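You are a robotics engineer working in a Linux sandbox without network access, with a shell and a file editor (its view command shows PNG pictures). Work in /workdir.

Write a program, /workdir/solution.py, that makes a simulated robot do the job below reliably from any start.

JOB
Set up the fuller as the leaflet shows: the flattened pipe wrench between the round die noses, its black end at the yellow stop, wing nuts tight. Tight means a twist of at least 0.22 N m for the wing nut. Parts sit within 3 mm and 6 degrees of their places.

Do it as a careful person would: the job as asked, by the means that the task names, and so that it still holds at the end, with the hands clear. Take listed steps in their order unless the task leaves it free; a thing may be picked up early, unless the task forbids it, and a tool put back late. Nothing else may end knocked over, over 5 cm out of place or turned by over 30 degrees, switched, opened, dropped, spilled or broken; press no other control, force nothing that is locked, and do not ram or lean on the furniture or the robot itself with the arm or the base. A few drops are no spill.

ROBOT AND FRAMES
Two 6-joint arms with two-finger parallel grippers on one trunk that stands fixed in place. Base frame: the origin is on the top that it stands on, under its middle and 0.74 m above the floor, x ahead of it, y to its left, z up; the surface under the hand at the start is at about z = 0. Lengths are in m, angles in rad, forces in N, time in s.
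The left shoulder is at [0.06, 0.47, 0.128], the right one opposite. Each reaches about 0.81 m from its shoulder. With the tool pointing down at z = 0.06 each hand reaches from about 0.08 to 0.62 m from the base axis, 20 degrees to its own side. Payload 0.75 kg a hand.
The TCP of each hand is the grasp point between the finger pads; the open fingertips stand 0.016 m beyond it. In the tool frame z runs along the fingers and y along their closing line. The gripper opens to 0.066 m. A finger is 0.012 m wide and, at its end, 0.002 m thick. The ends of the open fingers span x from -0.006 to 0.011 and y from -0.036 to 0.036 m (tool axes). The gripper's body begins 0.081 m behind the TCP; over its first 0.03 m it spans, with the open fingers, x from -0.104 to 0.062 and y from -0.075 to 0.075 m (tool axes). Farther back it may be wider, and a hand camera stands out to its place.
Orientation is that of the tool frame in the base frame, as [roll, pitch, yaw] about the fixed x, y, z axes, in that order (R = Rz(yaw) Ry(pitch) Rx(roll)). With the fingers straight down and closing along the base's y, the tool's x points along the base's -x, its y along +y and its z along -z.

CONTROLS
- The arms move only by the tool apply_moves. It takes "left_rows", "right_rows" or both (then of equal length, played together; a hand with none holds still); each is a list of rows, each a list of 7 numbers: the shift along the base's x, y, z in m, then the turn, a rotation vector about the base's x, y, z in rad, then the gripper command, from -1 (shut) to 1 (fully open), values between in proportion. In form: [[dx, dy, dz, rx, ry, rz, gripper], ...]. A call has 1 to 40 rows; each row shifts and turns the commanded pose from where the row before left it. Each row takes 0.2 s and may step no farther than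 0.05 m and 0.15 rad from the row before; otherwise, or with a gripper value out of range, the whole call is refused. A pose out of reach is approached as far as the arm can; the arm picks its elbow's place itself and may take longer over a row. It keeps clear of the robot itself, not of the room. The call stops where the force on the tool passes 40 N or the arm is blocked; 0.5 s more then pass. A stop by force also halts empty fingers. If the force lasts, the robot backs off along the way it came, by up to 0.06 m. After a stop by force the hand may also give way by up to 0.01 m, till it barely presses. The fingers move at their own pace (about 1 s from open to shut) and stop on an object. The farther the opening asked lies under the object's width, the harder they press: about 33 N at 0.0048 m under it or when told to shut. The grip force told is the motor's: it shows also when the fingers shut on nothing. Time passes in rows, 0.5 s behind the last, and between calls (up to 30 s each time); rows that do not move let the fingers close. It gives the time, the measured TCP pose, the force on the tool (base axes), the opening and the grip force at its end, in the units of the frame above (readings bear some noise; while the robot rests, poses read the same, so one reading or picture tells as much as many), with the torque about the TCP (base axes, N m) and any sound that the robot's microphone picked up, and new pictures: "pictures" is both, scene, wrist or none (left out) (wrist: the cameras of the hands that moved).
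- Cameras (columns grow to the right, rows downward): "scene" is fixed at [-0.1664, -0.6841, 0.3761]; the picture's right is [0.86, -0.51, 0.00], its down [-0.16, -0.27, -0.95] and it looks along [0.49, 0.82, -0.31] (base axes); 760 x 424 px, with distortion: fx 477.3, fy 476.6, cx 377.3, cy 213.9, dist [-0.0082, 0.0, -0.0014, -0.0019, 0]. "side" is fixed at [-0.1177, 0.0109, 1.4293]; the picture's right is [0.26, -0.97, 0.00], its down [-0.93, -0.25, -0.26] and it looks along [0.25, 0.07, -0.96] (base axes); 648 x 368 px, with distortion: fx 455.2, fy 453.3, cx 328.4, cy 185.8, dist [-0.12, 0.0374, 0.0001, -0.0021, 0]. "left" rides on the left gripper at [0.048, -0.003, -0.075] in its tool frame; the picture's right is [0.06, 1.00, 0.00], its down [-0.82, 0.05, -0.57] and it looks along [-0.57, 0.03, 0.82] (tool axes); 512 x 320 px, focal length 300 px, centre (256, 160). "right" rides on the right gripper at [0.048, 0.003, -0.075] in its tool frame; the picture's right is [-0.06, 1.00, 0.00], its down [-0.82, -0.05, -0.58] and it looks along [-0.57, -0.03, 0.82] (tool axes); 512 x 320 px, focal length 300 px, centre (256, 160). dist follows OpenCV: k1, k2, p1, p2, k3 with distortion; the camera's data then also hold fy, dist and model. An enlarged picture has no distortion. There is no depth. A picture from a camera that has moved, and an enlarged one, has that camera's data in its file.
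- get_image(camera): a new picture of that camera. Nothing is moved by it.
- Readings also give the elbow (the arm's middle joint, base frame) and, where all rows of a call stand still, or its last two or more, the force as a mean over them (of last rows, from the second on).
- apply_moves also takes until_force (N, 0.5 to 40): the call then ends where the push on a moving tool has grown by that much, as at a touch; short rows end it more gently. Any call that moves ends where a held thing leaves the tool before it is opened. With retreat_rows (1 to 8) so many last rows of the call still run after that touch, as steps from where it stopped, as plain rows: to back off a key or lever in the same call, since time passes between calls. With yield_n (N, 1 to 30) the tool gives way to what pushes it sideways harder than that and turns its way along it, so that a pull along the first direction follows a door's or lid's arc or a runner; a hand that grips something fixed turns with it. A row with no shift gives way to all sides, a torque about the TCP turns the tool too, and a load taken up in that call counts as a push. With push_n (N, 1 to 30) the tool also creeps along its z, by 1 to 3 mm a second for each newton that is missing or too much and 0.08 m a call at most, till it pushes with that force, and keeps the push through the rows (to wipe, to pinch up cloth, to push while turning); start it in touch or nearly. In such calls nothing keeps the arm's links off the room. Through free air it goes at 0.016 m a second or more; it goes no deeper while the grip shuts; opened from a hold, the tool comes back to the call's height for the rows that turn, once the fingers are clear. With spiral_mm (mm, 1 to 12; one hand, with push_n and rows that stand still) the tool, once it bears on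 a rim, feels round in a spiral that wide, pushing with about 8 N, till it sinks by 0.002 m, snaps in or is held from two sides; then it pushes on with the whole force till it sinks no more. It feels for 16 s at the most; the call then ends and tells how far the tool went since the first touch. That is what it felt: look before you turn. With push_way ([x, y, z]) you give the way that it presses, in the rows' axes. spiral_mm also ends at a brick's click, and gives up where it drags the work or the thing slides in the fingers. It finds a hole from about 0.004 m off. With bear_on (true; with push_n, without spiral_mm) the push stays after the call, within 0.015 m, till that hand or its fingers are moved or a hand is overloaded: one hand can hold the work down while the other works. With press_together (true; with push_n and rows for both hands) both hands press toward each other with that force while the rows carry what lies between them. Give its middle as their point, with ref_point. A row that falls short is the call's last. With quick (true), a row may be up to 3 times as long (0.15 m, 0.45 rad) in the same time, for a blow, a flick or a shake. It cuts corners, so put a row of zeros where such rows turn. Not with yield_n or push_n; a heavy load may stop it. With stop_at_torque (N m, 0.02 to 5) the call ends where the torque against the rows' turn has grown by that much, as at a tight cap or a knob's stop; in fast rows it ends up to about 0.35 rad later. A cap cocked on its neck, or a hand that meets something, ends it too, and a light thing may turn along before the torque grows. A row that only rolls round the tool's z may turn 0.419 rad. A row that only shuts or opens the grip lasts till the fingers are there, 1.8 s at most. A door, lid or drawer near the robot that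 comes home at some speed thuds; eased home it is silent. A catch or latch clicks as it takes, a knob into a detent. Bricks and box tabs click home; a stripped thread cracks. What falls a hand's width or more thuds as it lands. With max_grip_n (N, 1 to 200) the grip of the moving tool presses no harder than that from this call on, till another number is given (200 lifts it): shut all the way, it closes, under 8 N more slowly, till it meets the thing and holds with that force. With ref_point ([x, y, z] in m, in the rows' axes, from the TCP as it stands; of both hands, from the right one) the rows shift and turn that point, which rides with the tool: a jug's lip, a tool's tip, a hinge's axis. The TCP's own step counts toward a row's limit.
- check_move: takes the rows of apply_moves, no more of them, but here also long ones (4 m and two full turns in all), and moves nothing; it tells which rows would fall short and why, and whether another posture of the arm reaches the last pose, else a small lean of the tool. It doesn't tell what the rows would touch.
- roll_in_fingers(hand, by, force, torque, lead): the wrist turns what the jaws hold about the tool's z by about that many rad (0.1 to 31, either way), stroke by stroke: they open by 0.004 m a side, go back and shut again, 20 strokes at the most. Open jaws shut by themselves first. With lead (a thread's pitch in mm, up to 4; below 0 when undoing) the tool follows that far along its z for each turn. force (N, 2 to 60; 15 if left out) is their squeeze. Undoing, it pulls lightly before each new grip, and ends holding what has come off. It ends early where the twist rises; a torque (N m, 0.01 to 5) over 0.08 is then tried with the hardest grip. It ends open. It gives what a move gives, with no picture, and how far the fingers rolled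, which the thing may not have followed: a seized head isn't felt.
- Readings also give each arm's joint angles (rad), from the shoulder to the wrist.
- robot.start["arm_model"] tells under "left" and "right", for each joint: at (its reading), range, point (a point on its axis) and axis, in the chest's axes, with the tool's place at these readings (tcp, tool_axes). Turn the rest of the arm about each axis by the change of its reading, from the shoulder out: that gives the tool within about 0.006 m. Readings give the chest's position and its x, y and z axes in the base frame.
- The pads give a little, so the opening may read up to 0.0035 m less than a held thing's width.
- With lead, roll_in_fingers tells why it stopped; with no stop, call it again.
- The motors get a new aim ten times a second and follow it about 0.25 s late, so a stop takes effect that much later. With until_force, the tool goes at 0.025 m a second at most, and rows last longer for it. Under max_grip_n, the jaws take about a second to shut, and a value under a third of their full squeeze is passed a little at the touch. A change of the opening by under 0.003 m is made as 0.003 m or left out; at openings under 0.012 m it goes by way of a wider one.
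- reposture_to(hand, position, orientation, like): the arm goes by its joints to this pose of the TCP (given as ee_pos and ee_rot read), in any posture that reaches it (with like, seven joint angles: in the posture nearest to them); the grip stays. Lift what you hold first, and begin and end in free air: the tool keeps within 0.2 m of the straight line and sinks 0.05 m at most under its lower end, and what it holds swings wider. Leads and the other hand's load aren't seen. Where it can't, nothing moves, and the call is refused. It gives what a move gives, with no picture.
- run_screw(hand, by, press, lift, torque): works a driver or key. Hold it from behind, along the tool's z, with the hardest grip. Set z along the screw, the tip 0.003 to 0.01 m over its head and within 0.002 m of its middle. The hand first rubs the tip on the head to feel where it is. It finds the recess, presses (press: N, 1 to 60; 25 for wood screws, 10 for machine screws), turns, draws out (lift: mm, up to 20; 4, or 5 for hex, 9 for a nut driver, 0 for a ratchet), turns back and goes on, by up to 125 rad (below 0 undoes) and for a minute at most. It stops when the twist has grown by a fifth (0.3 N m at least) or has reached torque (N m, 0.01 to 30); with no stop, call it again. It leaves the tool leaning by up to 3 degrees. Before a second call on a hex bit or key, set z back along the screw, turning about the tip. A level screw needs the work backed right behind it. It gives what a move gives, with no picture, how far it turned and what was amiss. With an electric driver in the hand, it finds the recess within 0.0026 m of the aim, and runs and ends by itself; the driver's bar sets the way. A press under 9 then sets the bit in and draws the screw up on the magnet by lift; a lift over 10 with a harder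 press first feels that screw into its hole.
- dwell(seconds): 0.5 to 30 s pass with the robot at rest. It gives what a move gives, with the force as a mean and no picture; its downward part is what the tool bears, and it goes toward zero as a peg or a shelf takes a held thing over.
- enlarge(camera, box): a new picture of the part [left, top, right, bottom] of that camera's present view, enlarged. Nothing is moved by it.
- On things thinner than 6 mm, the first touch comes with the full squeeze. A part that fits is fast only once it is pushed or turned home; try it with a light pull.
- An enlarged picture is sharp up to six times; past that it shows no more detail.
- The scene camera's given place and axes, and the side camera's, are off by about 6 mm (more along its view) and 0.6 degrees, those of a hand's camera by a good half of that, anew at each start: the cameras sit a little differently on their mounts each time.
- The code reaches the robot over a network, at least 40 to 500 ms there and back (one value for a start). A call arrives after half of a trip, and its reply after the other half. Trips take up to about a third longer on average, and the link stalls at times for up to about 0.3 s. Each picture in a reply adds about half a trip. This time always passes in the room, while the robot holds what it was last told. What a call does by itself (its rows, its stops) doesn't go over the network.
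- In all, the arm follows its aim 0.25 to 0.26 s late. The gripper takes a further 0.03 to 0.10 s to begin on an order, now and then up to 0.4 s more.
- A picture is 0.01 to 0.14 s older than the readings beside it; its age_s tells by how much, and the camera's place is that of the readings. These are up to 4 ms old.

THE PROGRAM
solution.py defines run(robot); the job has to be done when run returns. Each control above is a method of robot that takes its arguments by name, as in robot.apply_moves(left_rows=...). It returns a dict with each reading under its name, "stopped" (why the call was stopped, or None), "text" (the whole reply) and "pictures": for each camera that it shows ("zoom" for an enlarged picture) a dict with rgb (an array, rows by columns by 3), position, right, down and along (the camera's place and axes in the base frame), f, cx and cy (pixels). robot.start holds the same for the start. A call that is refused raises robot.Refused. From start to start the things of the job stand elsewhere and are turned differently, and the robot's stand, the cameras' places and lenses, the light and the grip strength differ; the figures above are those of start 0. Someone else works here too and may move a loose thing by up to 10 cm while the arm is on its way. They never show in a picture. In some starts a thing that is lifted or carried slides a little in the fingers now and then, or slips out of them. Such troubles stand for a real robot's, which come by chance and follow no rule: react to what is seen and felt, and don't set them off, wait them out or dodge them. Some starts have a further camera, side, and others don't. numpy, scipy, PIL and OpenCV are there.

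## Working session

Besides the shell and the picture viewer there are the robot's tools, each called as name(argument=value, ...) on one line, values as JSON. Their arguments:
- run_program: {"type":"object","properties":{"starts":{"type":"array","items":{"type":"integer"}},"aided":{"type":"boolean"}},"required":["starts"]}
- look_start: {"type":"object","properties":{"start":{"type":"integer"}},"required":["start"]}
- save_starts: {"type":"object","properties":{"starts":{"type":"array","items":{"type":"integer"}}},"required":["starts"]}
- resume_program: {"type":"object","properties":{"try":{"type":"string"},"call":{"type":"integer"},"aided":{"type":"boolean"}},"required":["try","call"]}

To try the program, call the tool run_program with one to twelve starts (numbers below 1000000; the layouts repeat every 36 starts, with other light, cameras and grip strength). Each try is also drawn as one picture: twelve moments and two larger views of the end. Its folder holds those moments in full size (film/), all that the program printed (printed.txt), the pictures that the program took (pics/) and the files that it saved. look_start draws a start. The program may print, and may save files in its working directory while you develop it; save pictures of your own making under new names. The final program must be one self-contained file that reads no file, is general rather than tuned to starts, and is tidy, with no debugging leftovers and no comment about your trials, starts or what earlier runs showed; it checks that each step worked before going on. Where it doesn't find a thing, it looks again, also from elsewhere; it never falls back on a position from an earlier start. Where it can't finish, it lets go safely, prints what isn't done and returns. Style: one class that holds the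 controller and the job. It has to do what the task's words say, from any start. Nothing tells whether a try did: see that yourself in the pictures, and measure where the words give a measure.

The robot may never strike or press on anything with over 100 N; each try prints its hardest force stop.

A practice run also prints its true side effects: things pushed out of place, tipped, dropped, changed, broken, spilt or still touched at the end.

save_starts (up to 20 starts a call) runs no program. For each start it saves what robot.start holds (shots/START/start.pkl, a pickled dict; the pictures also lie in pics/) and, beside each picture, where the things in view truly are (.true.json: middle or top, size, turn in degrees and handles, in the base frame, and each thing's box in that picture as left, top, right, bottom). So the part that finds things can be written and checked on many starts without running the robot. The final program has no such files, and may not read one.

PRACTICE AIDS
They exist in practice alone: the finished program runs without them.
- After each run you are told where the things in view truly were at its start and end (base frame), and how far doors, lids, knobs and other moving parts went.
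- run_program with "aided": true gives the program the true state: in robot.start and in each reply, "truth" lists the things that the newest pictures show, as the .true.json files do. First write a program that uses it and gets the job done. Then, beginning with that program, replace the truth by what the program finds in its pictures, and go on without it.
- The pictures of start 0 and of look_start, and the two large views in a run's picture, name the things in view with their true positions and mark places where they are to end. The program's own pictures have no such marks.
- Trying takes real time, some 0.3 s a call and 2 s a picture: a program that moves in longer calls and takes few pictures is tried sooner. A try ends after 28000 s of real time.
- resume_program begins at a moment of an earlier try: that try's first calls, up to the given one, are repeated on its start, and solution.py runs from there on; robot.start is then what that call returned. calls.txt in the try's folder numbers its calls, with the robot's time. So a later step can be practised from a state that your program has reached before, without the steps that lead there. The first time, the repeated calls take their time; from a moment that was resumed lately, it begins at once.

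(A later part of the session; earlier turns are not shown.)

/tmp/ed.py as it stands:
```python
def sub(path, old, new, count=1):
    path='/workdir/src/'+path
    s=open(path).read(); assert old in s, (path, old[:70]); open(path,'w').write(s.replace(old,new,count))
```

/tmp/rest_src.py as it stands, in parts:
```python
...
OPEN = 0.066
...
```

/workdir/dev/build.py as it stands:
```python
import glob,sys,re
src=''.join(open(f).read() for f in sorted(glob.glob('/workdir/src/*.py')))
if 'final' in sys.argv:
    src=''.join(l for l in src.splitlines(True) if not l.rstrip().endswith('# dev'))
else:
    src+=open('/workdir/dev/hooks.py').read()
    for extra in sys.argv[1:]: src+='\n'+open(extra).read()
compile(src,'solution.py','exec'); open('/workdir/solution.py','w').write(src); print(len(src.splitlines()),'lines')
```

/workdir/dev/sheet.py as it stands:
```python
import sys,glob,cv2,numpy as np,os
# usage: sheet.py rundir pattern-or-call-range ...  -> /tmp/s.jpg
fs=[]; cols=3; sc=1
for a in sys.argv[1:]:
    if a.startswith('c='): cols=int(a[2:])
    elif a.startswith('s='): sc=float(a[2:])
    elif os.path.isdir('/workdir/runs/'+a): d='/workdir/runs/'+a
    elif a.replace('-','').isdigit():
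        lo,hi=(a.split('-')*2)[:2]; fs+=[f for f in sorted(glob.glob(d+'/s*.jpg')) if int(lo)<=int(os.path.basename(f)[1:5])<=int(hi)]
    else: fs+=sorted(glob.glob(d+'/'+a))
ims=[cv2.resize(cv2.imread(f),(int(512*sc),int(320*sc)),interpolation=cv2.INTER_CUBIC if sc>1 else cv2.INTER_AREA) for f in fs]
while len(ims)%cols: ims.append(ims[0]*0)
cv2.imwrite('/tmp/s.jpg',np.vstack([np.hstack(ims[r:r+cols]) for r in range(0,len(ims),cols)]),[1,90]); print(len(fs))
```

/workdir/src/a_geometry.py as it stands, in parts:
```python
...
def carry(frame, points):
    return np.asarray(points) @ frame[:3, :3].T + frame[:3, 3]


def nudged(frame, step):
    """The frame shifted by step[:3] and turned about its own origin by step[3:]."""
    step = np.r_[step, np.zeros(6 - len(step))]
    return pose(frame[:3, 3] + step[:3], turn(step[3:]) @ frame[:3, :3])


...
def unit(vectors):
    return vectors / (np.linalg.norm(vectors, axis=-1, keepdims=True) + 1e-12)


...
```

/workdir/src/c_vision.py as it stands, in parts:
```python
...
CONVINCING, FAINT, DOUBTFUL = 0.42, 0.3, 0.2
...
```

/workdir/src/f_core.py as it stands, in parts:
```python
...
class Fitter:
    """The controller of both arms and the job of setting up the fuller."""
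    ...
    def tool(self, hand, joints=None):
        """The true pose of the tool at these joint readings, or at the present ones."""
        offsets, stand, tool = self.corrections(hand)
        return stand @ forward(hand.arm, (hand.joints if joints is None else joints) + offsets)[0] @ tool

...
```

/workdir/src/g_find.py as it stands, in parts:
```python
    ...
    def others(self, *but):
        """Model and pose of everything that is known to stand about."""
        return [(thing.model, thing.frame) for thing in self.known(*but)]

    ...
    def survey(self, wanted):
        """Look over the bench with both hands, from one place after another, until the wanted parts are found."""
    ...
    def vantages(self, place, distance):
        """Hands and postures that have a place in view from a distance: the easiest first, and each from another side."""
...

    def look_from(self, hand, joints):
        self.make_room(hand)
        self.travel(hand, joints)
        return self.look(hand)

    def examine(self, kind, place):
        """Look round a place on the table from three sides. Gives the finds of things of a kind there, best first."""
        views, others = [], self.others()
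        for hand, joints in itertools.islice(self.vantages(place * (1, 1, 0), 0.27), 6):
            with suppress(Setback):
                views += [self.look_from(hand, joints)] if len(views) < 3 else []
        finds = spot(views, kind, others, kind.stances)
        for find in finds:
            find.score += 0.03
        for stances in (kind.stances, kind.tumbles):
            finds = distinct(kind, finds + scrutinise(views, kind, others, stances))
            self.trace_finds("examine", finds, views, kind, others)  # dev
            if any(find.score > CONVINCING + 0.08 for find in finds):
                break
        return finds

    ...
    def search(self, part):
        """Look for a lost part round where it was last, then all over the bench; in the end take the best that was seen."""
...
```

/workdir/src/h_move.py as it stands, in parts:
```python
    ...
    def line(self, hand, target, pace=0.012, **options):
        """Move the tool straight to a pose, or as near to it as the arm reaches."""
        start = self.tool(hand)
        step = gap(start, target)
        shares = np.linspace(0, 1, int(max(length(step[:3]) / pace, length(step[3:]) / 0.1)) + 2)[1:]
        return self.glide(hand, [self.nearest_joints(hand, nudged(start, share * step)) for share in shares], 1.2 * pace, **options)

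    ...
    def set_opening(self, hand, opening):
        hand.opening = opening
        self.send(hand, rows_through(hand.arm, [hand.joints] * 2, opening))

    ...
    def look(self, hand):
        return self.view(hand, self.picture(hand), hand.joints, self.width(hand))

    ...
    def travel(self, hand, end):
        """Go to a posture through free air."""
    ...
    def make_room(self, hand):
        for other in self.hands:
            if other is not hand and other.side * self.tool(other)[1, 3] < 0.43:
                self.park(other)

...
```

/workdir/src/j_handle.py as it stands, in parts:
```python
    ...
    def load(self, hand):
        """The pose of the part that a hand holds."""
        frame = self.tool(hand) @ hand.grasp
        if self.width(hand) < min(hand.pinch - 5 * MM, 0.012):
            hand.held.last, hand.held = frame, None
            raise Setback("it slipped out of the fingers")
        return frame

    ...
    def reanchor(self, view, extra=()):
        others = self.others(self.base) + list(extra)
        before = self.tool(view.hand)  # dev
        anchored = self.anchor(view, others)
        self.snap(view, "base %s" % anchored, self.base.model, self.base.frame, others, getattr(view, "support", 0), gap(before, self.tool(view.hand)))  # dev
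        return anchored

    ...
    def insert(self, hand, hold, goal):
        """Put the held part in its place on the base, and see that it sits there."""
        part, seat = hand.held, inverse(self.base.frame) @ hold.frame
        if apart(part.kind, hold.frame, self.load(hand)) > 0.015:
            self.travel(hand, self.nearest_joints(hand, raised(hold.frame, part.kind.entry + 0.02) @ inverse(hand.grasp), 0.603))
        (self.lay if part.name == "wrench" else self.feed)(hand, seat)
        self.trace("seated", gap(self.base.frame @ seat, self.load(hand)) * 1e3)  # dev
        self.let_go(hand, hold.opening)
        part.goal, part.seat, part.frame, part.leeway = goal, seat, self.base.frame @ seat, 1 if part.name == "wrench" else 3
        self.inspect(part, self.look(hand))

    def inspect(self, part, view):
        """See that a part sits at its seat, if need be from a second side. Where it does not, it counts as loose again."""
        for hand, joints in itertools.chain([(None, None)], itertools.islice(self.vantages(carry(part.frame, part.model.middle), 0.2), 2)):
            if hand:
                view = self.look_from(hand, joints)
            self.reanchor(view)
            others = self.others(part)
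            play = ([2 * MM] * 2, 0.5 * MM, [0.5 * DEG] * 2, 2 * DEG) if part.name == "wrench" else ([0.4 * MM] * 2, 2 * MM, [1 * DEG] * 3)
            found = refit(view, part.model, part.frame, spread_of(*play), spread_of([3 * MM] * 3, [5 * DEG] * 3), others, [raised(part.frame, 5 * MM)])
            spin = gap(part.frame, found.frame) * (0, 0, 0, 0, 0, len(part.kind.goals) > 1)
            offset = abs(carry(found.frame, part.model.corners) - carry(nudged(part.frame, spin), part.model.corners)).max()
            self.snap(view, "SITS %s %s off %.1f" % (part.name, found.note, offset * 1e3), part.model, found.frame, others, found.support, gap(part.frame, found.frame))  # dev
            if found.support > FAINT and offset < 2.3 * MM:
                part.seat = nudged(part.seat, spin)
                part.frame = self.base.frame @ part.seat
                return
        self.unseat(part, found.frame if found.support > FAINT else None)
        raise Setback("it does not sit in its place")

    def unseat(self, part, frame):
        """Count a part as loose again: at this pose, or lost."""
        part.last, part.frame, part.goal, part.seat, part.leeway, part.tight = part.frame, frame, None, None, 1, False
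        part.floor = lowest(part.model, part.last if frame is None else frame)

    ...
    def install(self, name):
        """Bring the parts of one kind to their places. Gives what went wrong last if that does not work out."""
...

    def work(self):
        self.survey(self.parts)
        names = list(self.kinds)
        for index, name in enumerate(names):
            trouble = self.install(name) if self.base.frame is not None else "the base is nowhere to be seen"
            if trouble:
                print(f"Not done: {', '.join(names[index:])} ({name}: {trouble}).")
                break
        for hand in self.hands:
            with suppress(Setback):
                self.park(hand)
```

```bash
cd /workdir && python3 - <<'EOF'
exec(open('/tmp/ed.py').read())
sub('j_handle.py','''        self.inspect(part, self.look(hand))

    def inspect(self, part, view):
        """See that a part sits at its seat, if need be from a second side. Where it does not, it counts as loose again."""
        for hand, joints in itertools.chain([(None, None)], itertools.islice(self.vantages(carry(part.frame, part.model.middle), 0.2), 2)):
            if hand:
                view = self.look_from(hand, joints)
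            self.reanchor(view)
''','''        self.inspect(part, [self.look(hand)])

    def inspect(self, part, views=()):
        """See that a part sits at its seat, if need be from other sides. Where it does not, it counts as loose again."""
        found, points = None, 0.6 * part.model.corners + 0.4 * part.model.middle
        for view in itertools.chain(views, self.views_of(carry(part.frame, part.model.middle), 0.2, 2)):
            self.reanchor(view)
''')
sub('j_handle.py','''            offset = abs(carry(found.frame, part.model.corners) - carry(nudged(part.frame, spin), part.model.corners)).max()
''','''            offset = np.linalg.norm(carry(found.frame, points) - carry(nudged(part.frame, spin), points), axis=1).max()
''')
sub('j_handle.py','''        self.unseat(part, found.frame if found.support > FAINT else None)
''','''        self.unseat(part, found.frame if found and found.support > FAINT else None)
''')
sub('g_find.py','''    def look_from(self, hand, joints):
        self.make_room(hand)
        self.travel(hand, joints)
        return self.look(hand)
''','''    def views_of(self, place, distance, count):
        """Views of a place from so many sides, each taken when it is asked for."""
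        for hand, joints in itertools.islice(self.vantages(place, distance), count + 3):
            with suppress(Setback):
                if count:
                    self.make_room(hand)
                    self.travel(hand, joints)
                    count -= 1
                    yield self.look(hand)
''')
sub('g_find.py','''        views, others = [], self.others()
        for hand, joints in itertools.islice(self.vantages(place * (1, 1, 0), 0.27), 6):
            with suppress(Setback):
                views += [self.look_from(hand, joints)] if len(views) < 3 else []
''','''        views, others = list(self.views_of(place * (1, 1, 0), 0.27, 3)), self.others()
''')
sub('j_handle.py','''    def work(self):
        self.survey(self.parts)
        names = list(self.kinds)
        for index, name in enumerate(names):
            trouble = self.install(name) if self.base.frame is not None else "the base is nowhere to be seen"
            if trouble:
''','''    def check_wrench(self):
        """Nothing holds the wrench in its place, so see that it still lies there, and push it back if not."""
        with suppress(Setback):
            self.inspect(next(part for part in self.parts if part.name == "wrench"))
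        return self.install("wrench")

    def work(self):
        self.survey(self.parts)
        names = list(self.kinds)
        for index, name in enumerate(names):
            trouble = self.install(name) if self.base.frame is not None else "the base is nowhere to be seen"
            if not trouble and name in ("sleeve", "wing nut", "long die"):
                trouble = self.check_wrench()
            if trouble:
''')
EOF
python3 dev/build.py; ls runs/025_start73 | grep -v "^s0\|^c0" | tr '\n' ' '; cat runs/025_start73/printed.txt | head; cat > dev/x_drop.py <<'EOF'
MAX_CALLS, MAX_TIME = 2000, 4000
_pick = Fitter.pick
RNG = None
DROPPED = set()
def _pick2(F, part, leg, rise):
    global RNG
    if RNG is None: RNG = np.random.default_rng(int(abs(F.base.frame[0, 3]) * 1e7) % 100000)
    _pick(F, part, leg, rise)
    if id(part) not in DROPPED and rise > 0.01:
        DROPPED.add(id(part)); hand = leg.hand
        up = RNG.uniform(0, 0.08); way = unit((leg.end.frame[:3, 3] - F.tool(hand)[:3, 3]) * (1, 1, 0)) * max(up - 0.05, 0)
        F.line(hand, nudged(F.tool(hand), way + Z * up), 0.02)
        F.trace("INJECT", part.name, up * 1e3, F.load(hand)[:3, 3] * 1e3)
        F.set_opening(hand, min(hand.pinch + 0.008, OPEN)); F.set_opening(hand, 0)
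Fitter.pick = _pick2
def _tight(F, nut): nut.tight = True
Fitter.tighten = _tight
EOF
python3 dev/build.py dev/x_drop.py
```

```text
1798 lines
calls.txt film film.png glides.pkl log.pkl pics printed.txt solution.py states.pkl trace.txt 1816 lines
```

run_program(starts=[37,40,42,46])

```text
start 37: the program ran to its end; ended at 479 s after 215 calls; force stops 0; side effects: none; picture: runs/027_start37/film.png
truly, at the start (base frame, m): short round-nosed die middle [0.25, -0.3, 0.021], turned -90.0 degrees; stock rest middle [0.31, 0.4, 0.023], turned -91.0 degrees; flattened pipe wrench middle [0.118, 0.29, 0.008], turned -95.0 degrees; die guide middle [0.175, 0.132, 0.013], turned -175.0 degrees; long round-nosed die middle [0.32, -0.38, 0.036], turned -90.0 degrees; spacer sleeve middle [0.253, -0.181, 0.027], turned 165.0 degrees; spacer sleeve middle [0.231, -0.505, 0.027], turned -21.0 degrees; wing nut middle [0.138, -0.198, 0.012], turned -124.0 degrees; wing nut middle [0.083, -0.289, 0.012], turned -104.0 degrees; long flat die middle [0.32, -0.3, 0.036], turned -90.0 degrees; short flat die middle [0.25, -0.38, 0.021], turned -90.0 degrees; work gloves middle [0.611, 0.467, 0.013], turned -90.0 degrees; leaflet middle [0.486, -0.085, 0.133], turned -88.0 degrees
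truly, at the end (base frame, m): short round-nosed die middle [0.29, -0.026, 0.031], turned -88.0 degrees; stock rest middle [0.31, 0.4, 0.023], turned -91.0 degrees; flattened pipe wrench middle [0.118, 0.29, 0.008], turned -95.0 degrees; die guide middle [0.175, 0.132, 0.013], turned -175.0 degrees; long round-nosed die middle [0.32, -0.38, 0.036], turned -90.0 degrees; spacer sleeve middle [0.253, -0.181, 0.027], turned 165.0 degrees; spacer sleeve middle [0.231, -0.505, 0.027], turned -21.0 degrees; wing nut middle [0.138, -0.198, 0.012], turned -124.0 degrees; wing nut middle [0.083, -0.289, 0.012], turned -104.0 degrees; short flat die middle [0.25, -0.38, 0.021], turned -90.0 degrees; long flat die middle [0.32, -0.3, 0.036], turned -90.0 degrees; work gloves middle [0.611, 0.467, 0.013], turned -90.0 degrees; chain middle [0.61, -0.545, 0.025], turned -90.0 degrees
Not done: short die, stock rest, wrench, sleeve, guide, wing nut, long die (short die: no hand can take it).

start 40: the program ran to its end; ended at 681 s after 473 calls; force stops 0; side effects: none; picture: runs/027_start40/film.png
truly, at the start (base frame, m): short round-nosed die middle [0.3, -0.25, 0.021], turned -90.0 degrees; stock rest middle [0.262, 0.363, 0.023], turned -146.0 degrees; flattened pipe wrench middle [0.062, 0.105, 0.008], turned 90.0 degrees; die guide middle [0.435, 0.201, 0.013], turned -85.0 degrees; long round-nosed die middle [0.37, -0.33, 0.036], turned -90.0 degrees; spacer sleeve middle [0.353, -0.128, 0.027], turned -176.0 degrees; spacer sleeve middle [0.305, -0.134, 0.027], turned -69.0 degrees; wing nut middle [0.143, -0.103, 0.012], turned -95.0 degrees; wing nut middle [0.253, -0.317, 0.012], turned -91.0 degrees; short flat die middle [0.3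, -0.33, 0.021], turned -90.0 degrees; long flat die middle [0.37, -0.25, 0.036], turned -90.0 degrees; work gloves middle [0.661, 0.517, 0.013], turned -90.0 degrees; chain middle [0.66, -0.495, 0.025], turned -90.0 degrees
truly, at the end (base frame, m): short round-nosed die middle [0.33, 0.03, 0.029], turned 90.0 degrees; stock rest middle [0.23, 0.03, 0.035], turned -90.0 degrees; flattened pipe wrench middle [0.451, -0.393, 0.005], turned 150.0 degrees; die guide middle [0.435, 0.201, 0.013], turned -85.0 degrees; long round-nosed die middle [0.37, -0.33, 0.036], turned -90.0 degrees; spacer sleeve middle [0.353, -0.128, 0.027], turned -176.0 degrees; spacer sleeve middle [0.305, -0.134, 0.027], turned -69.0 degrees; wing nut middle [0.143, -0.103, 0.012], turned -95.0 degrees; wing nut middle [0.253, -0.317, 0.012], turned -91.0 degrees; short flat die middle [0.3, -0.33, 0.021], turned -90.0 degrees; long flat die middle [0.37, -0.25, 0.036], turned -90.0 degrees
Not done: wrench, sleeve, guide, wing nut, long die (wrench: a hand is not free).

start 42: the program ran to its end; ended at 1039 s after 805 calls; force stops 0; side effects: none; picture: runs/027_start42/film.png
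truly, at the start (base frame, m): short round-nosed die middle [0.3, -0.3, 0.021], turned -90.0 degrees; stock rest middle [0.178, 0.074, 0.023], turned 49.0 degrees; flattened pipe wrench middle [0.42, 0.32, 0.008], turned -115.0 degrees; die guide middle [0.177, 0.205, 0.013], turned -16.0 degrees; long round-nosed die middle [0.37, -0.38, 0.036], turned -90.0 degrees; spacer sleeve middle [0.53, -0.36, 0.027], turned -50.0 degrees; spacer sleeve middle [0.112, 0.044, 0.027], turned -9.0 degrees; wing nut middle [0.241, -0.203, 0.012], turned -99.0 degrees; wing nut middle [0.205, -0.304, 0.012], turned 122.0 degrees; long flat die middle [0.37, -0.3, 0.036], turned -90.0 degrees; short flat die middle [0.3, -0.38, 0.021], turned -90.0 degrees; work gloves middle [0.661, 0.467, 0.013], turned -90.0 degrees
truly, at the end (base frame, m): short round-nosed die middle [0.33, -0.02, 0.029], turned -91.0 degrees; stock rest middle [0.23, -0.02, 0.035], turned 90.0 degrees; flattened pipe wrench middle [0.267, -0.028, 0.054], turned -90.0 degrees; die guide middle [0.33, -0.02, 0.079], turned -90.0 degrees; long round-nosed die middle [0.365, -0.38, 0.035], turned -90.0 degrees; spacer sleeve middle [0.33, -0.095, 0.039], turned 24.0 degrees; spacer sleeve middle [0.33, 0.055, 0.039], turned 165.0 degrees; wing nut middle [0.33, -0.095, 0.099], turned -179.0 degrees; wing nut middle [0.33, 0.055, 0.099], turned 180.0 degrees; short flat die middle [0.3, -0.38, 0.021], turned -90.0 degrees; long flat die middle [0.37, -0.3, 0.036], turned -90.0 degrees
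Not done: long die (long die: no hand can take it).

start 46: the program ran to its end; ended at 1085 s after 699 calls; force stops 0; side effects: none; picture: runs/027_start46/film.png
truly, at the start (base frame, m): short round-nosed die middle [0.25, -0.2, 0.021], turned -90.0 degrees; stock rest middle [0.102, 0.133, 0.023], turned 110.0 degrees; flattened pipe wrench middle [0.289, 0.341, 0.008], turned -70.0 degrees; die guide middle [0.336, 0.539, 0.013], turned -153.0 degrees; long round-nosed die middle [0.32, -0.28, 0.036], turned -90.0 degrees; spacer sleeve middle [0.201, -0.03, 0.027], turned 33.0 degrees; spacer sleeve middle [0.28, 0.247, 0.027], turned -102.0 degrees; wing nut middle [0.096, -0.189, 0.012], turned -116.0 degrees; wing nut middle [0.134, -0.285, 0.012], turned -100.0 degrees; long flat die middle [0.32, -0.2, 0.036], turned -90.0 degrees; leaflet middle [0.52, -0.034, 0.133], turned -89.0 degrees; short flat die middle [0.25, -0.28, 0.021], turned -90.0 degrees
truly, at the end (base frame, m): short round-nosed die middle [0.28, 0.08, 0.029], turned 90.0 degrees; stock rest middle [0.18, 0.08, 0.035], turned 90.0 degrees; flattened pipe wrench middle [0.217, 0.072, 0.054], turned -90.0 degrees; die guide middle [0.28, 0.08, 0.079], turned 90.0 degrees; long round-nosed die middle [0.28, 0.081, 0.085], turned -90.0 degrees; spacer sleeve middle [0.281, 0.005, 0.039], turned -161.0 degrees; spacer sleeve middle [0.28, 0.155, 0.039], turned 72.0 degrees; wing nut middle [0.28, 0.155, 0.099], turned 180.0 degrees; wing nut middle [0.28, 0.005, 0.099], turned 0.0 degrees; short flat die middle [0.25, -0.28, 0.021], turned -90.0 degrees; long flat die middle [0.32, -0.201, 0.036], turned -91.0 degrees; chain middle [0.61, -0.445,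 0.025], turned -90.0 degrees; work gloves middle [0.611, 0.567, 0.013], turned -90.0 degrees
```

```bash
cd /workdir && for r in 42 46; do grep -A12 "LEG wrench" runs/027_start$r/trace.txt | grep LEG; grep "SITS wrench" runs/027_start$r/trace.txt; grep -B12 "SITS wrench" runs/027_start$r/trace.txt | grep "hover\|seated" | head -4; done | cut -c1-150; grep "LEG\|SETBACK\|INJECT\|examine" runs/027_start37/trace.txt | cut -c1-190 | head -24
```

```text
164 250s LEG wrench left 1.75 True 24.00 10.00
194 285s LEG wrench left 5.65 True 24.00 10.00
227 331s   SITS wrench 0.46 0.48 off 1.9 0.46 [ 0.1  1.8 -0.  -0.1  0.1 -1. ]
365 605s   SITS wrench 0.43 0.48 off 2.5 0.43 [  0.2   1.6  -0.2  -0.3  -1.4 -11.8]
370 616s   SITS wrench 0.38 0.43 off 1.9 0.38 [ 0.2  1.3 -0.2 -0.7 -2.   9.6]
714 903s   SITS wrench 0.46 0.49 off 2.8 0.46 [  0.3   1.5  -0.2   0.   -1.9 -16.7]
719 914s   SITS wrench 0.38 0.43 off 2.0 0.38 [  0.5   1.   -0.2   0.6  -2.4 -13. ]
211 313s hover [ -3.1  -4.   34.9  21.4  -6.2 -15.4]
213 315s hover [-4.  -1.3 20.5  7.3 -1.   2.3]
218 320s hover [-3.2 -0.6 10.2  1.7 43.6  0.9]
223 326s seated [ 0.2  2.  -0.8  1.5  5.9 -2.2]
152 237s LEG wrench left 1.28 True 24.00 10.00
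181 271s LEG wrench left 4.05 True 24.00 10.00
211 329s   SITS wrench 0.43 0.45 off 1.7 0.43 [ 0.3  1.4 -0.1 -0.2  0.5 -4.1]
348 603s   SITS wrench 0.45 0.46 off 2.6 0.45 [  0.4   1.   -0.2  -0.3  -2.2 -21.2]
353 614s   SITS wrench 0.33 0.34 off 0.8 0.33 [ 0.1  0.7  0.1 -1.4  0.7  1.7]
625 957s   SITS wrench 0.45 0.46 off 2.8 0.45 [  0.5   1.   -0.2  -0.   -2.8 -22.7]
630 967s   SITS wrench 0.37 0.39 off 1.9 0.37 [  0.4   0.3  -0.1   0.7  -0.1 -21.6]
690 1066s   SITS wrench 0.46 0.46 off 2.7 0.46 [  0.4   0.9  -0.2   0.   -3.1 -23. ]
695 1078s   SITS wrench 0.41 0.43 off 2.3 0.41 [  0.6   0.1  -0.1   0.8  -0.9 -27.7]
196 313s hover [-0.4 -0.8 35.   2.  -3.1 -5.1]
198 315s hover [-2.9 -0.6 22.4  3.9  2.9  0.5]
203 320s hover [-2.8 -1.3 12.8  4.  43.6  2.4]
207 325s seated [ 0.8  1.4 -1.   0.9  5.8 -3.1]
39 77s examine [(0.45, [230, -505, 0], [-0.0, 0.0, 1.0], 0), (0.41, [150, -422, 11], [-1.0, -0.0, -0.0], 0), (0.33, [150, -519, 11], [-1.0, -0.0, -0.0], 0)]
39 77s examine [(0.45, [230, -505, 0], [-0.0, 0.0, 1.0], 0), (0.41, [150, -422, 11], [-1.0, -0.0, -0.0], 0), (0.33, [150, -519, 11], [-1.0, -0.0, -0.0], 0)]
41 77s LEG short die right 0.74 True 44.00 10.00
51 99s INJECT short die 10.93 [ 249.3 -304.7   41. ]
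54 102s SETBACK it slipped out of the fingers
66 116s examine [(0.56, [248, -303, 5], [-0.0, -0.1, 1.0], 4), (0.33, [90, -385, 26], [0.1, -1.0, -0.1], 0)]
68 116s LEG short die right 3.56 True 44.00 10.00
106 181s SETBACK it does not sit in its place
122 214s examine [(0.44, [270, -27, 30], [-1.0, 0.0, -0.0], 22), (0.16, [341, -46, 35], [0.0, -1.0, -0.0], 12), (0.13, [341, -27, 54], [-0.0, -1.0, 0.0], 32)]
122 214s examine [(0.44, [270, -27, 30], [-1.0, 0.0, -0.0], 22), (0.16, [341, -46, 35], [0.0, -1.0, -0.0], 12), (0.13, [341, -27, 54], [-0.0, -1.0, 0.0], 32)]
126 248s LEG short die left 26.59 False 44.00 0.00
135 268s SETBACK the fingers did not close on it
151 301s examine [(0.39, [270, -29, 30], [-1.0, 0.0, -0.0], 22), (0.13, [234, -86, 1], [-0.0, -0.0, 1.0], 0), (0.07, [226, 37, 3], [-0.0, 0.1, 1.0], 0)]
151 301s examine [(0.4, [270, -29, 29], [1.0, -0.0, 0.0], 22), (0.13, [234, -86, 1], [-0.0, -0.0, 1.0], 0), (0.1, [235, 31, 11], [-0.3, 0.4, 0.8], 0)]
166 350s examine [(0.42, [176, 131, 0], [0.0, -0.0, 1.0], 0), (0.34, [270, -28, 30], [-1.0, 0.0, 0.0], 23), (0.15, [274, 113, 0], [0.0, 0.0, 1.0], 0)]
166 350s examine [(0.42, [176, 131, 0], [0.0, -0.0, 1.0], 0), (0.34, [270, -28, 30], [-1.0, 0.0, 0.0], 23), (0.15, [274, 113, 0], [0.0, 0.0, 1.0], 0)]
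175 382s examine [(0.54, [173, 130, 0], [-0.0, 0.0, 1.0], 0), (0.42, [271, -29, 29], [-1.0, 0.0, -0.0], 22)]
175 382s SETBACK no hand can take it
184 400s examine [(0.53, [173, 130, 0], [-0.0, 0.0, 1.0], 0), (0.38, [270, -29, 29], [-1.0, 0.0, -0.0], 22), (0.31, [314, -57, 8], [-1.0, 0.1, 0.0], 0)]
184 400s SETBACK no hand can take it
193 418s examine [(0.54, [173, 130, 0], [-0.0, 0.0, 1.0], 0), (0.39, [270, -27, 31], [-1.0, 0.0, -0.0], 23)]
193 418s SETBACK no hand can take it
202 437s examine [(0.49, [173, 130, 0], [-0.0, 0.0, 1.0], 0), (0.38, [271, -30, 29], [-1.0, -0.0, -0.0], 22)]
202 437s examine [(0.49, [173, 130, 0], [-0.0, 0.0, 1.0], 0), (0.38, [271, -30, 29], [-1.0, -0.0, -0.0], 22)]
```

```bash
cd /workdir && python3 - <<'EOF'
import glob,json,re
for f in glob.glob('shots/0/pics/*side.true.json'):
    d=json.load(open(f)); d=d if isinstance(d,list) else d.get('things',d.get('truth'))
    print([t for t in d if 'wrench' in t['name']])
for d in sorted(glob.glob('runs/02[567]_*')):
    try: L=open(d+'/trace.txt').read().splitlines()
    except: continue
    for i,l in enumerate(L):
        if 'SITS wrench' in l:
            back=L[max(i-8,0):i]; s=[x for x in back if 'seated' in x]
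            if s:
                leg=[x for x in L[:i] if 'LEG wrench' in x][-1].split()[4]; h=[x for x in L[:i] if 'hover' in x][-1]
                print(d[5:],leg,h[h.index('['):],s[-1][s[-1].index('['):],l[l.index('['):])
EOF
```

```text
[{'name': 'flattened pipe wrench', 'centre': [0.28, 0.525, 0.008], 'size': [0.049, 0.218, 0.016], 'yaw': 69.0, 'tilt': 0, 'foot_top_z': [0.0, 0.016], 'box': [217, 122, 238, 149]}]
025_start102 left [-3.3  0.9  9.   7.6 46.7  3. ] [-0.1 -1.2  1.9 -3.8  7.9 -3.2] [-0.8 -1.  -0.1  0.3  1.7 -2.9]
025_start104 left [-4.2  1.2 10.2  7.8 53.6  2.4] [ 0.2 -1.4  0.  -8.   6.1 -4.5] [-0.1 -1.4 -0.   0.4 -1.3 -5. ]
025_start73 left [-3.9 -0.7 11.9 -4.4 46.5 -1.1] [ 0.6 -2.1  1.7 -6.8  3.2 -3.8] [ -0.3  -0.4  -0.1   0.2   0.1 -17.5]
025_start73 left [-3.9 -0.7 11.9 -4.4 46.5 -1.1] [ 0.6 -2.1  1.7 -6.8  3.2 -3.8] [  0.3  -0.2  -0.2  -0.8  -2.7 -20. ]
025_start73 left [-3.9 -0.7 11.9 -4.4 46.5 -1.1] [ 0.6 -2.1  1.7 -6.8  3.2 -3.8] [ -0.1  -0.3  -0.1  -0.4  -2.4 -29.6]
025_start73 right [-4.5  0.2 10.7 -1.5 43.6  2.5] [ 0.4  1.3  0.3  6.9  3.4 -0.4] [-0.1  1.3 -0.2  0.2  2.1 -0.9]
025_start75 left [-3.9  0.7 10.4  7.3 48.8  2.2] [ 0.1 -1.2  0.1 -7.1  5.3 -4.8] [ 0.1 -1.3 -0.1  0.4  1.  -4.6]
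025_start83 left [-3.5  0.6 11.   9.5 42.8  1.9] [ 0.2 -1.2  2.2 -3.3  6.  -3. ] [ -0.3  -0.3  -0.    0.4  -0.6 -16.1]
025_start84 right [-4.   1.4 11.  -4.3 44.1  4.8] [-0.1  2.2  4.5  5.2  6.5  1.9] [-0.6  0.5 -0.1  0.4 -0.5 33.6]
025_start84 right [-4.   1.4 11.  -4.3 44.1  4.8] [-0.1  2.2  4.5  5.2  6.5  1.9] [-0.1  0.1 -0.2  0.6 -3.5 15.7]
025_start85 left [-4.  -1.3 11.5 -0.9 45.3 -2.2] [-0.7 -2.4  0.9 -5.1  3.5 -4.4] [ 0.1 -2.  -0.   0.4 -0.5  0.8]
025_start90 left [-3.4 -0.8 12.5 -1.5 45.6 -1.2] [ 0.7 -1.5 -0.5 -4.5  3.7 -3.3] [ 0.1 -1.5 -0.1  0.3 -0.8 -3. ]
025_start97 left [-3.3 -0.4 10.6 -0.4 50.  -1.2] [ 2.1 -0.6  1.4 -4.4  5.9 -5.2] [ 0.8 -0.9 -0.  -1.1  1.8 -8.7]
025_start99 left [-3.5  0.9  9.4  4.7 50.6  1.4] [ 0.7 -0.2 -1.7 -2.1  2.7 -3.4] [ 0.1  0.1 -0.1 -0.1  0.4 -2.1]
027_start42 left [-3.2 -0.6 10.2  1.7 43.6  0.9] [ 0.2  2.  -0.8  1.5  5.9 -2.2] [ 0.1  1.8 -0.  -0.1  0.1 -1. ]
027_start42 left [-0.2 -0.5 89.4 -1.2  3.4  4. ] [ 0.5 -0.1  0.5  1.8  1.6 -0.3] [  0.2   1.6  -0.2  -0.3  -1.4 -11.8]
027_start42 left [-0.2 -0.5 89.4 -1.2  3.4  4. ] [ 0.5 -0.1  0.5  1.8  1.6 -0.3] [ 0.2  1.3 -0.2 -0.7 -2.   9.6]
027_start42 left [ 0.2  0.2 15.8  0.7 -5.5  5.6] [ 0.3 -0.2  1.1  2.2 -2.9 -2.7] [  0.3   1.5  -0.2   0.   -1.9 -16.7]
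027_start42 left [ 0.2  0.2 15.8  0.7 -5.5  5.6] [ 0.3 -0.2  1.1  2.2 -2.9 -2.7] [  0.5   1.   -0.2   0.6  -2.4 -13. ]
027_start46 left [-2.8 -1.3 12.8  4.  43.6  2.4] [ 0.8  1.4 -1.   0.9  5.8 -3.1] [ 0.3  1.4 -0.1 -0.2  0.5 -4.1]
027_start46 left [ 0.5 -0.4 89.4  2.   0.6  4.5] [ 0.2  0.2  1.  -0.4  3.1 -7.7] [  0.4   1.   -0.2  -0.3  -2.2 -21.2]
027_start46 left [ 0.5 -0.4 89.4  2.   0.6  4.5] [ 0.2  0.2  1.  -0.4  3.1 -7.7] [ 0.1  0.7  0.1 -1.4  0.7  1.7]
027_start46 left [-0.1  0.3 16.1  2.2  0.3  5.6] [ 0.6  0.6 -0.1  0.3 -0.7 -3.2] [  0.5   1.   -0.2  -0.   -2.8 -22.7]
027_start46 left [-0.1  0.3 16.1  2.2  0.3  5.6] [ 0.6  0.6 -0.1  0.3 -0.7 -3.2] [  0.4   0.3  -0.1   0.7  -0.1 -21.6]
027_start46 left [ 0.2  0.1 48.9 -2.1 -2.7 -4. ] [-0.   1.1 -1.4 13.9  0.2  0.3] [  0.4   0.9  -0.2   0.   -3.1 -23. ]
027_start46 left [ 0.2  0.1 48.9 -2.1 -2.7 -4. ] [-0.   1.1 -1.4 13.9  0.2  0.3] [  0.6   0.1  -0.1   0.8  -0.9 -27.7]
```

```bash
cd /workdir && sed -n '/^68 /,/^107 /p' runs/027_start37/trace.txt | cut -c1-130 | sed 's/  */ /g' | grep -v "base True"; python3 dev/sheet.py 027_start37 70-122 c=4 s=0.75
```

```text
68 116s LEG short die right 3.56 True 44.00 10.00
71 124s sight short die p0.93 0.44 [ 2.6 0.3 -0.2 -0.8 0.3 114.4]
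73 127s sight short die p0.94 0.47 [ 1.5 -0.5 -0.1 -0.4 0.1 57.2]
76 130s sight short die p0.98 0.41 [ 1. 0.5 0.6 -1.2 -0.2 89.7]
79 133s grip short die [-0.3 0.9 -0.3 -2.5 -1.4 -6.6] 45.60 44.00
81 136s held short die 0.10 0.16 0.10 [-0. -0. -0. -0.1 0.1 0.2]
81 136s base False 0.00 [0. 0. 0. 0. 0. 0.]
84 141s held short die 0.15 0.16 0.15 [-0.1 0. -0.1 -0.6 0. 1. ]
84 141s hover [-3.3 3.8 36.2 7.3 -1.8 12. ]
89 146s held short die 0.12 0.20 0.12 [-0. -0. -0. 0.1 -0.5 0.4]
89 146s hover [ 0.5 0.3 21.3 3.4 0.7 -0.6]
91 148s lower [-0.1 -0.5 10.8 0.3 -1.1 -0.7] [-0.9 -1.2 1. ]
92 149s lower [ 1.4 -0.3 9.9 3. -6.2 -2.1] [0.8 0.3 9.7]
93 159s stopped stopped in row 5 (right hand): it sank and bears again, or is held from two sides; the commanded pose is now the m
93 159s spiral [ 4.5 -8.1 3.8 30.7 -21.6 -21.9]
94 160s lower [ 6.8 -5.6 2.4 9.4 -6.1 -3.4] [ -4.1 -11.2 7.4]
94 160s seated [ 6.8 -5.6 2.4 9.4 -6.1 -3.4]
98 164s SITS short die 0.03 0.40 SLID off 13.1 0.40 [ 8.6 -3.6 5. 6.8 91.1 38.2]
101 168s SITS short die 0.04 0.19 SLID off 6.6 0.19 [ 5.6 -0.2 1.3 3.7 20.9 23.4]
106 181s SITS short die 0.10 0.24 SLID off 3.6 0.24 [ -0. -1.6 0.5 63.2 1.8 -22. ]
106 181s SETBACK it does not sit in its place
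107 183s CHECKPOINT short die
18
```

View /tmp/s.jpg

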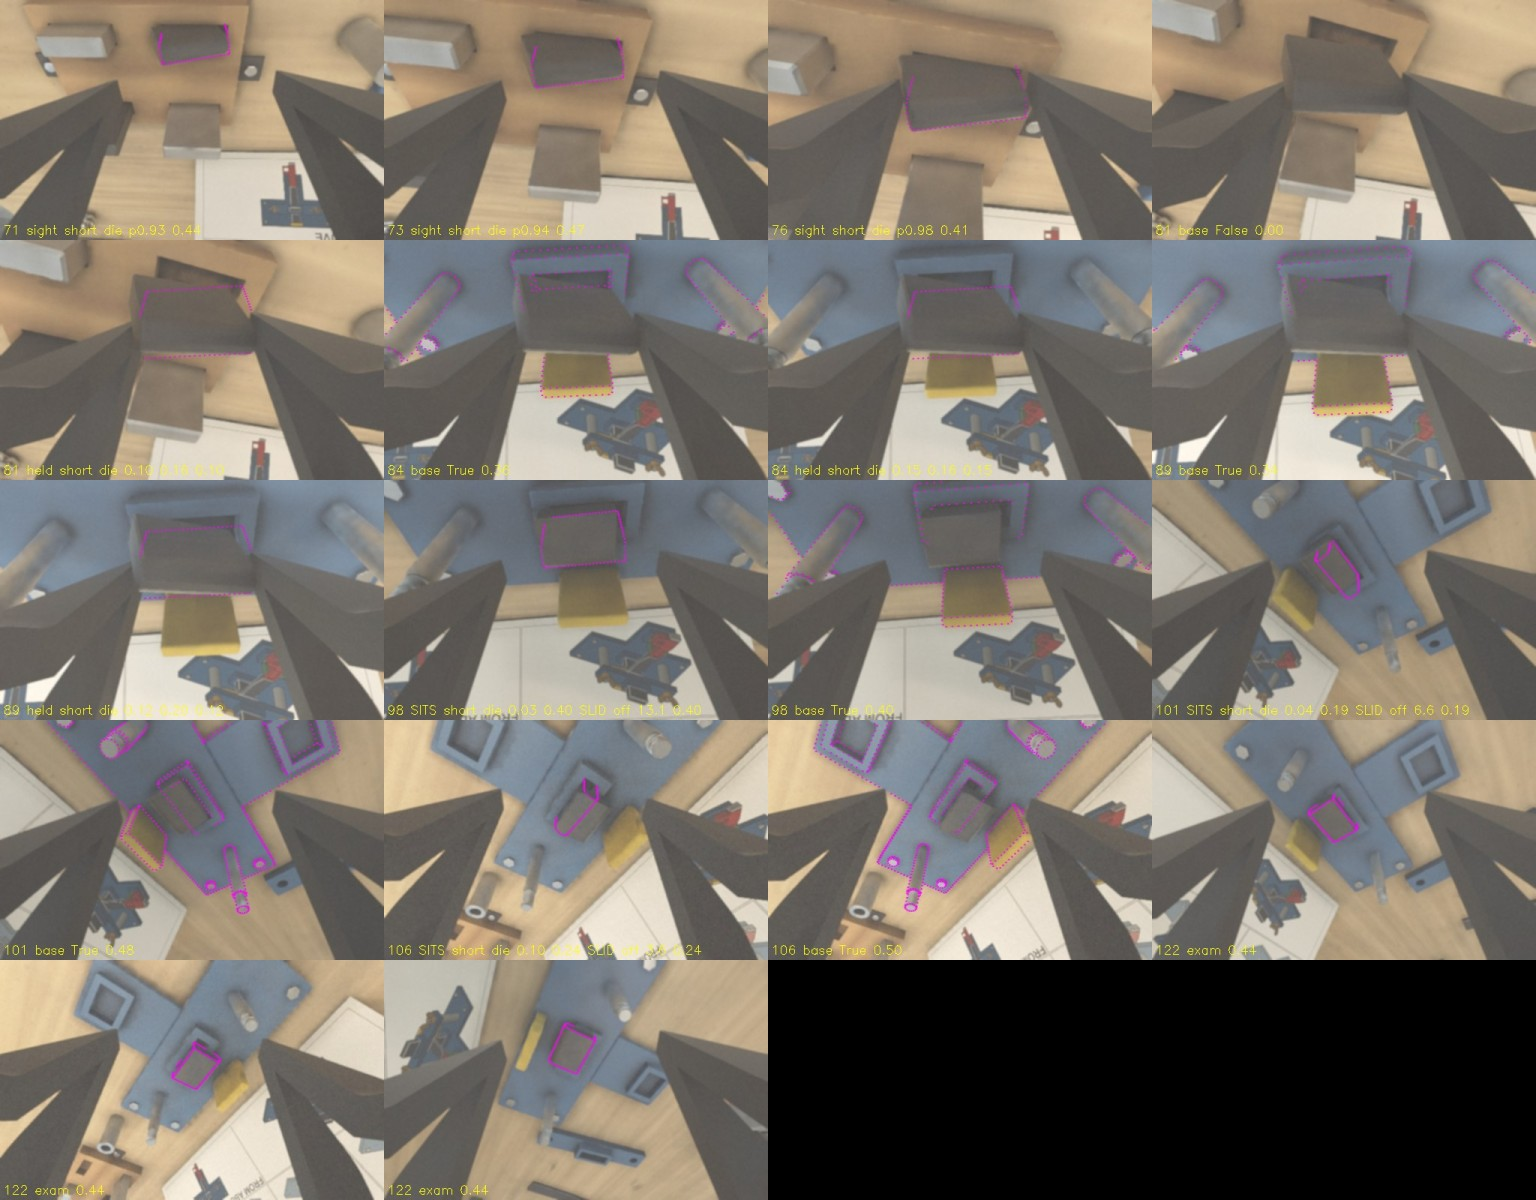

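```bash
cd /workdir && python3 - <<'EOF'
import glob,re,collections
A=collections.defaultdict(list)
for f in sorted(glob.glob('runs/02[457]_*/trace.txt')):
    for l in open(f):
        m=re.search(r'^(\d+) \S+\s+held ([a-z ]+) (\S+) (\S+)( SLID)? (\S+) \[',l)
        if m: A[m[2]].append((float(m[6]),f[5:-10].replace('_start',':'),m[1]))
for k,v in A.items(): v.sort(); print(k,len(v),'med',v[len(v)//2][0],'p5',v[len(v)//20][0],' '.join('%.2f@%s/%s'%x for x in v[:7]))
EOF
sed -n '/^126 /,/^136 /p' runs/027_start37/trace.txt | cut -c1-130 | sed 's/  */ /g'; echo; grep "LEG\|SETBACK\|INJECT\|examine\|stopped" runs/027_start40/trace.txt | cut -c1-150 | sed -n 7,24p
```

```text
short die 100 med 0.6 p5 0.42 0.10@027:37/81 0.12@027:37/89 0.15@027:37/84 0.40@024:41/48 0.41@024:41/46 0.42@024:46/58 0.42@024:46/70
stock rest 88 med 0.46 p5 0.31 0.26@024:40/123 0.27@024:40/119 0.30@024:44/109 0.30@024:61/67 0.31@024:45/85 0.32@024:41/73 0.32@024:42/82
wrench 125 med 0.62 p5 0.47 0.42@027:40/245 0.44@025:99/136 0.46@024:41/117 0.46@024:41/125 0.46@025:84/107 0.47@024:41/121 0.47@024:41/129
sleeve 142 med 0.61 p5 0.42 0.31@025:102/142 0.40@024:61/155 0.40@025:104/179 0.40@027:46/329 0.41@025:85/212 0.42@024:45/172 0.42@025:97/110
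guide 69 med 0.52 p5 0.44 0.40@024:46/301 0.42@024:36/232 0.43@024:61/227 0.44@025:97/256 0.45@024:36/235 0.45@024:56/221 0.45@025:97/259
wing nut 141 med 0.44 p5 0.24 0.16@024:46/349 0.16@024:46/352 0.19@024:40/363 0.20@024:36/410 0.20@024:41/312 0.21@024:40/358 0.24@024:41/467
long die 48 med 0.64 p5 0.49 0.44@024:41/576 0.47@025:99/541 0.49@024:37/530 0.49@024:45/478 0.52@024:48/494 0.52@024:48/497 0.53@024:37/533
126 248s LEG short die left 26.59 False 44.00 0.00
129 257s sight short die p0.95 0.56 [ 0.4 -1.5 0.3 -0.7 0.4 0.6]
131 259s sight short die p0.95 0.50 [-0.3 -0. -0.4 -0.7 0.5 1.5]
133 261s sight short die p0.95 0.47 [ 1.5 0.1 0.5 -0.8 -0.4 1.6]
134 267s grip short die [-0.9 0.6 -0.1 1.7 -0.8 0.5] 49.80 44.00
135 268s SETBACK the fingers did not close on it
136 270s CHECKPOINT short die

127 173s INJECT stock rest 2.02 [258.4 362.3  28.3]
130 177s SETBACK it slipped out of the fingers
142 190s examine [(0.48, [257, 361, 0], [-0.0, 0.0, 1.0], 0), (0.16, [253, 366, 70], [0.1, -0.0, -1.0], 24)]
142 190s examine [(0.48, [257, 361, 0], [-0.0, 0.0, 1.0], 0), (0.16, [253, 366, 70], [0.1, -0.0, -1.0], 24)]
167 190s LEG stock rest left 3.06 True 42.00 0.00
196 241s LEG wrench left 7.31 False 24.00 20.00
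209 265s INJECT wrench 1.99 [55.1 99.7 21.5]
212 268s SETBACK it slipped out of the fingers
226 298s examine [(0.51, [57, 99, 1], [-0.0, 0.0, 1.0], 0)]
230 310s LEG wrench left 12.09 False 24.00 30.00
247 336s stopped stopped in row 17 (left hand): the arm was blocked; the commanded pose is now the measured one
247 336s SETBACK the way was blocked
249 339s stopped stopped in row 5 (left hand): the held thing left the tool; the commanded pose is now the measured one
249 339s SETBACK a hand is not free
264 363s examine [(0.46, [83, 69, 13], [0.0, 0.0, -1.0], 0), (0.1, [209, 62, 31], [0.1, 1.0, -0.1], 0), (0.08, [241, 58, 20], [-0.2, 0.2, 1.0], 0)]
264 363s examine [(0.46, [83, 69, 13], [0.0, 0.0, -1.0], 0), (0.13, [91, 75, 43], [0.2, -0.3, -0.9], 8), (0.11, [217, 66, 68], [-0.5, 0.9, -0.1], 0)]
268 396s LEG wrench right 29.99 False 24.00 20.00
293 434s LEG wrench right 24.03 False 24.00 0.00
```

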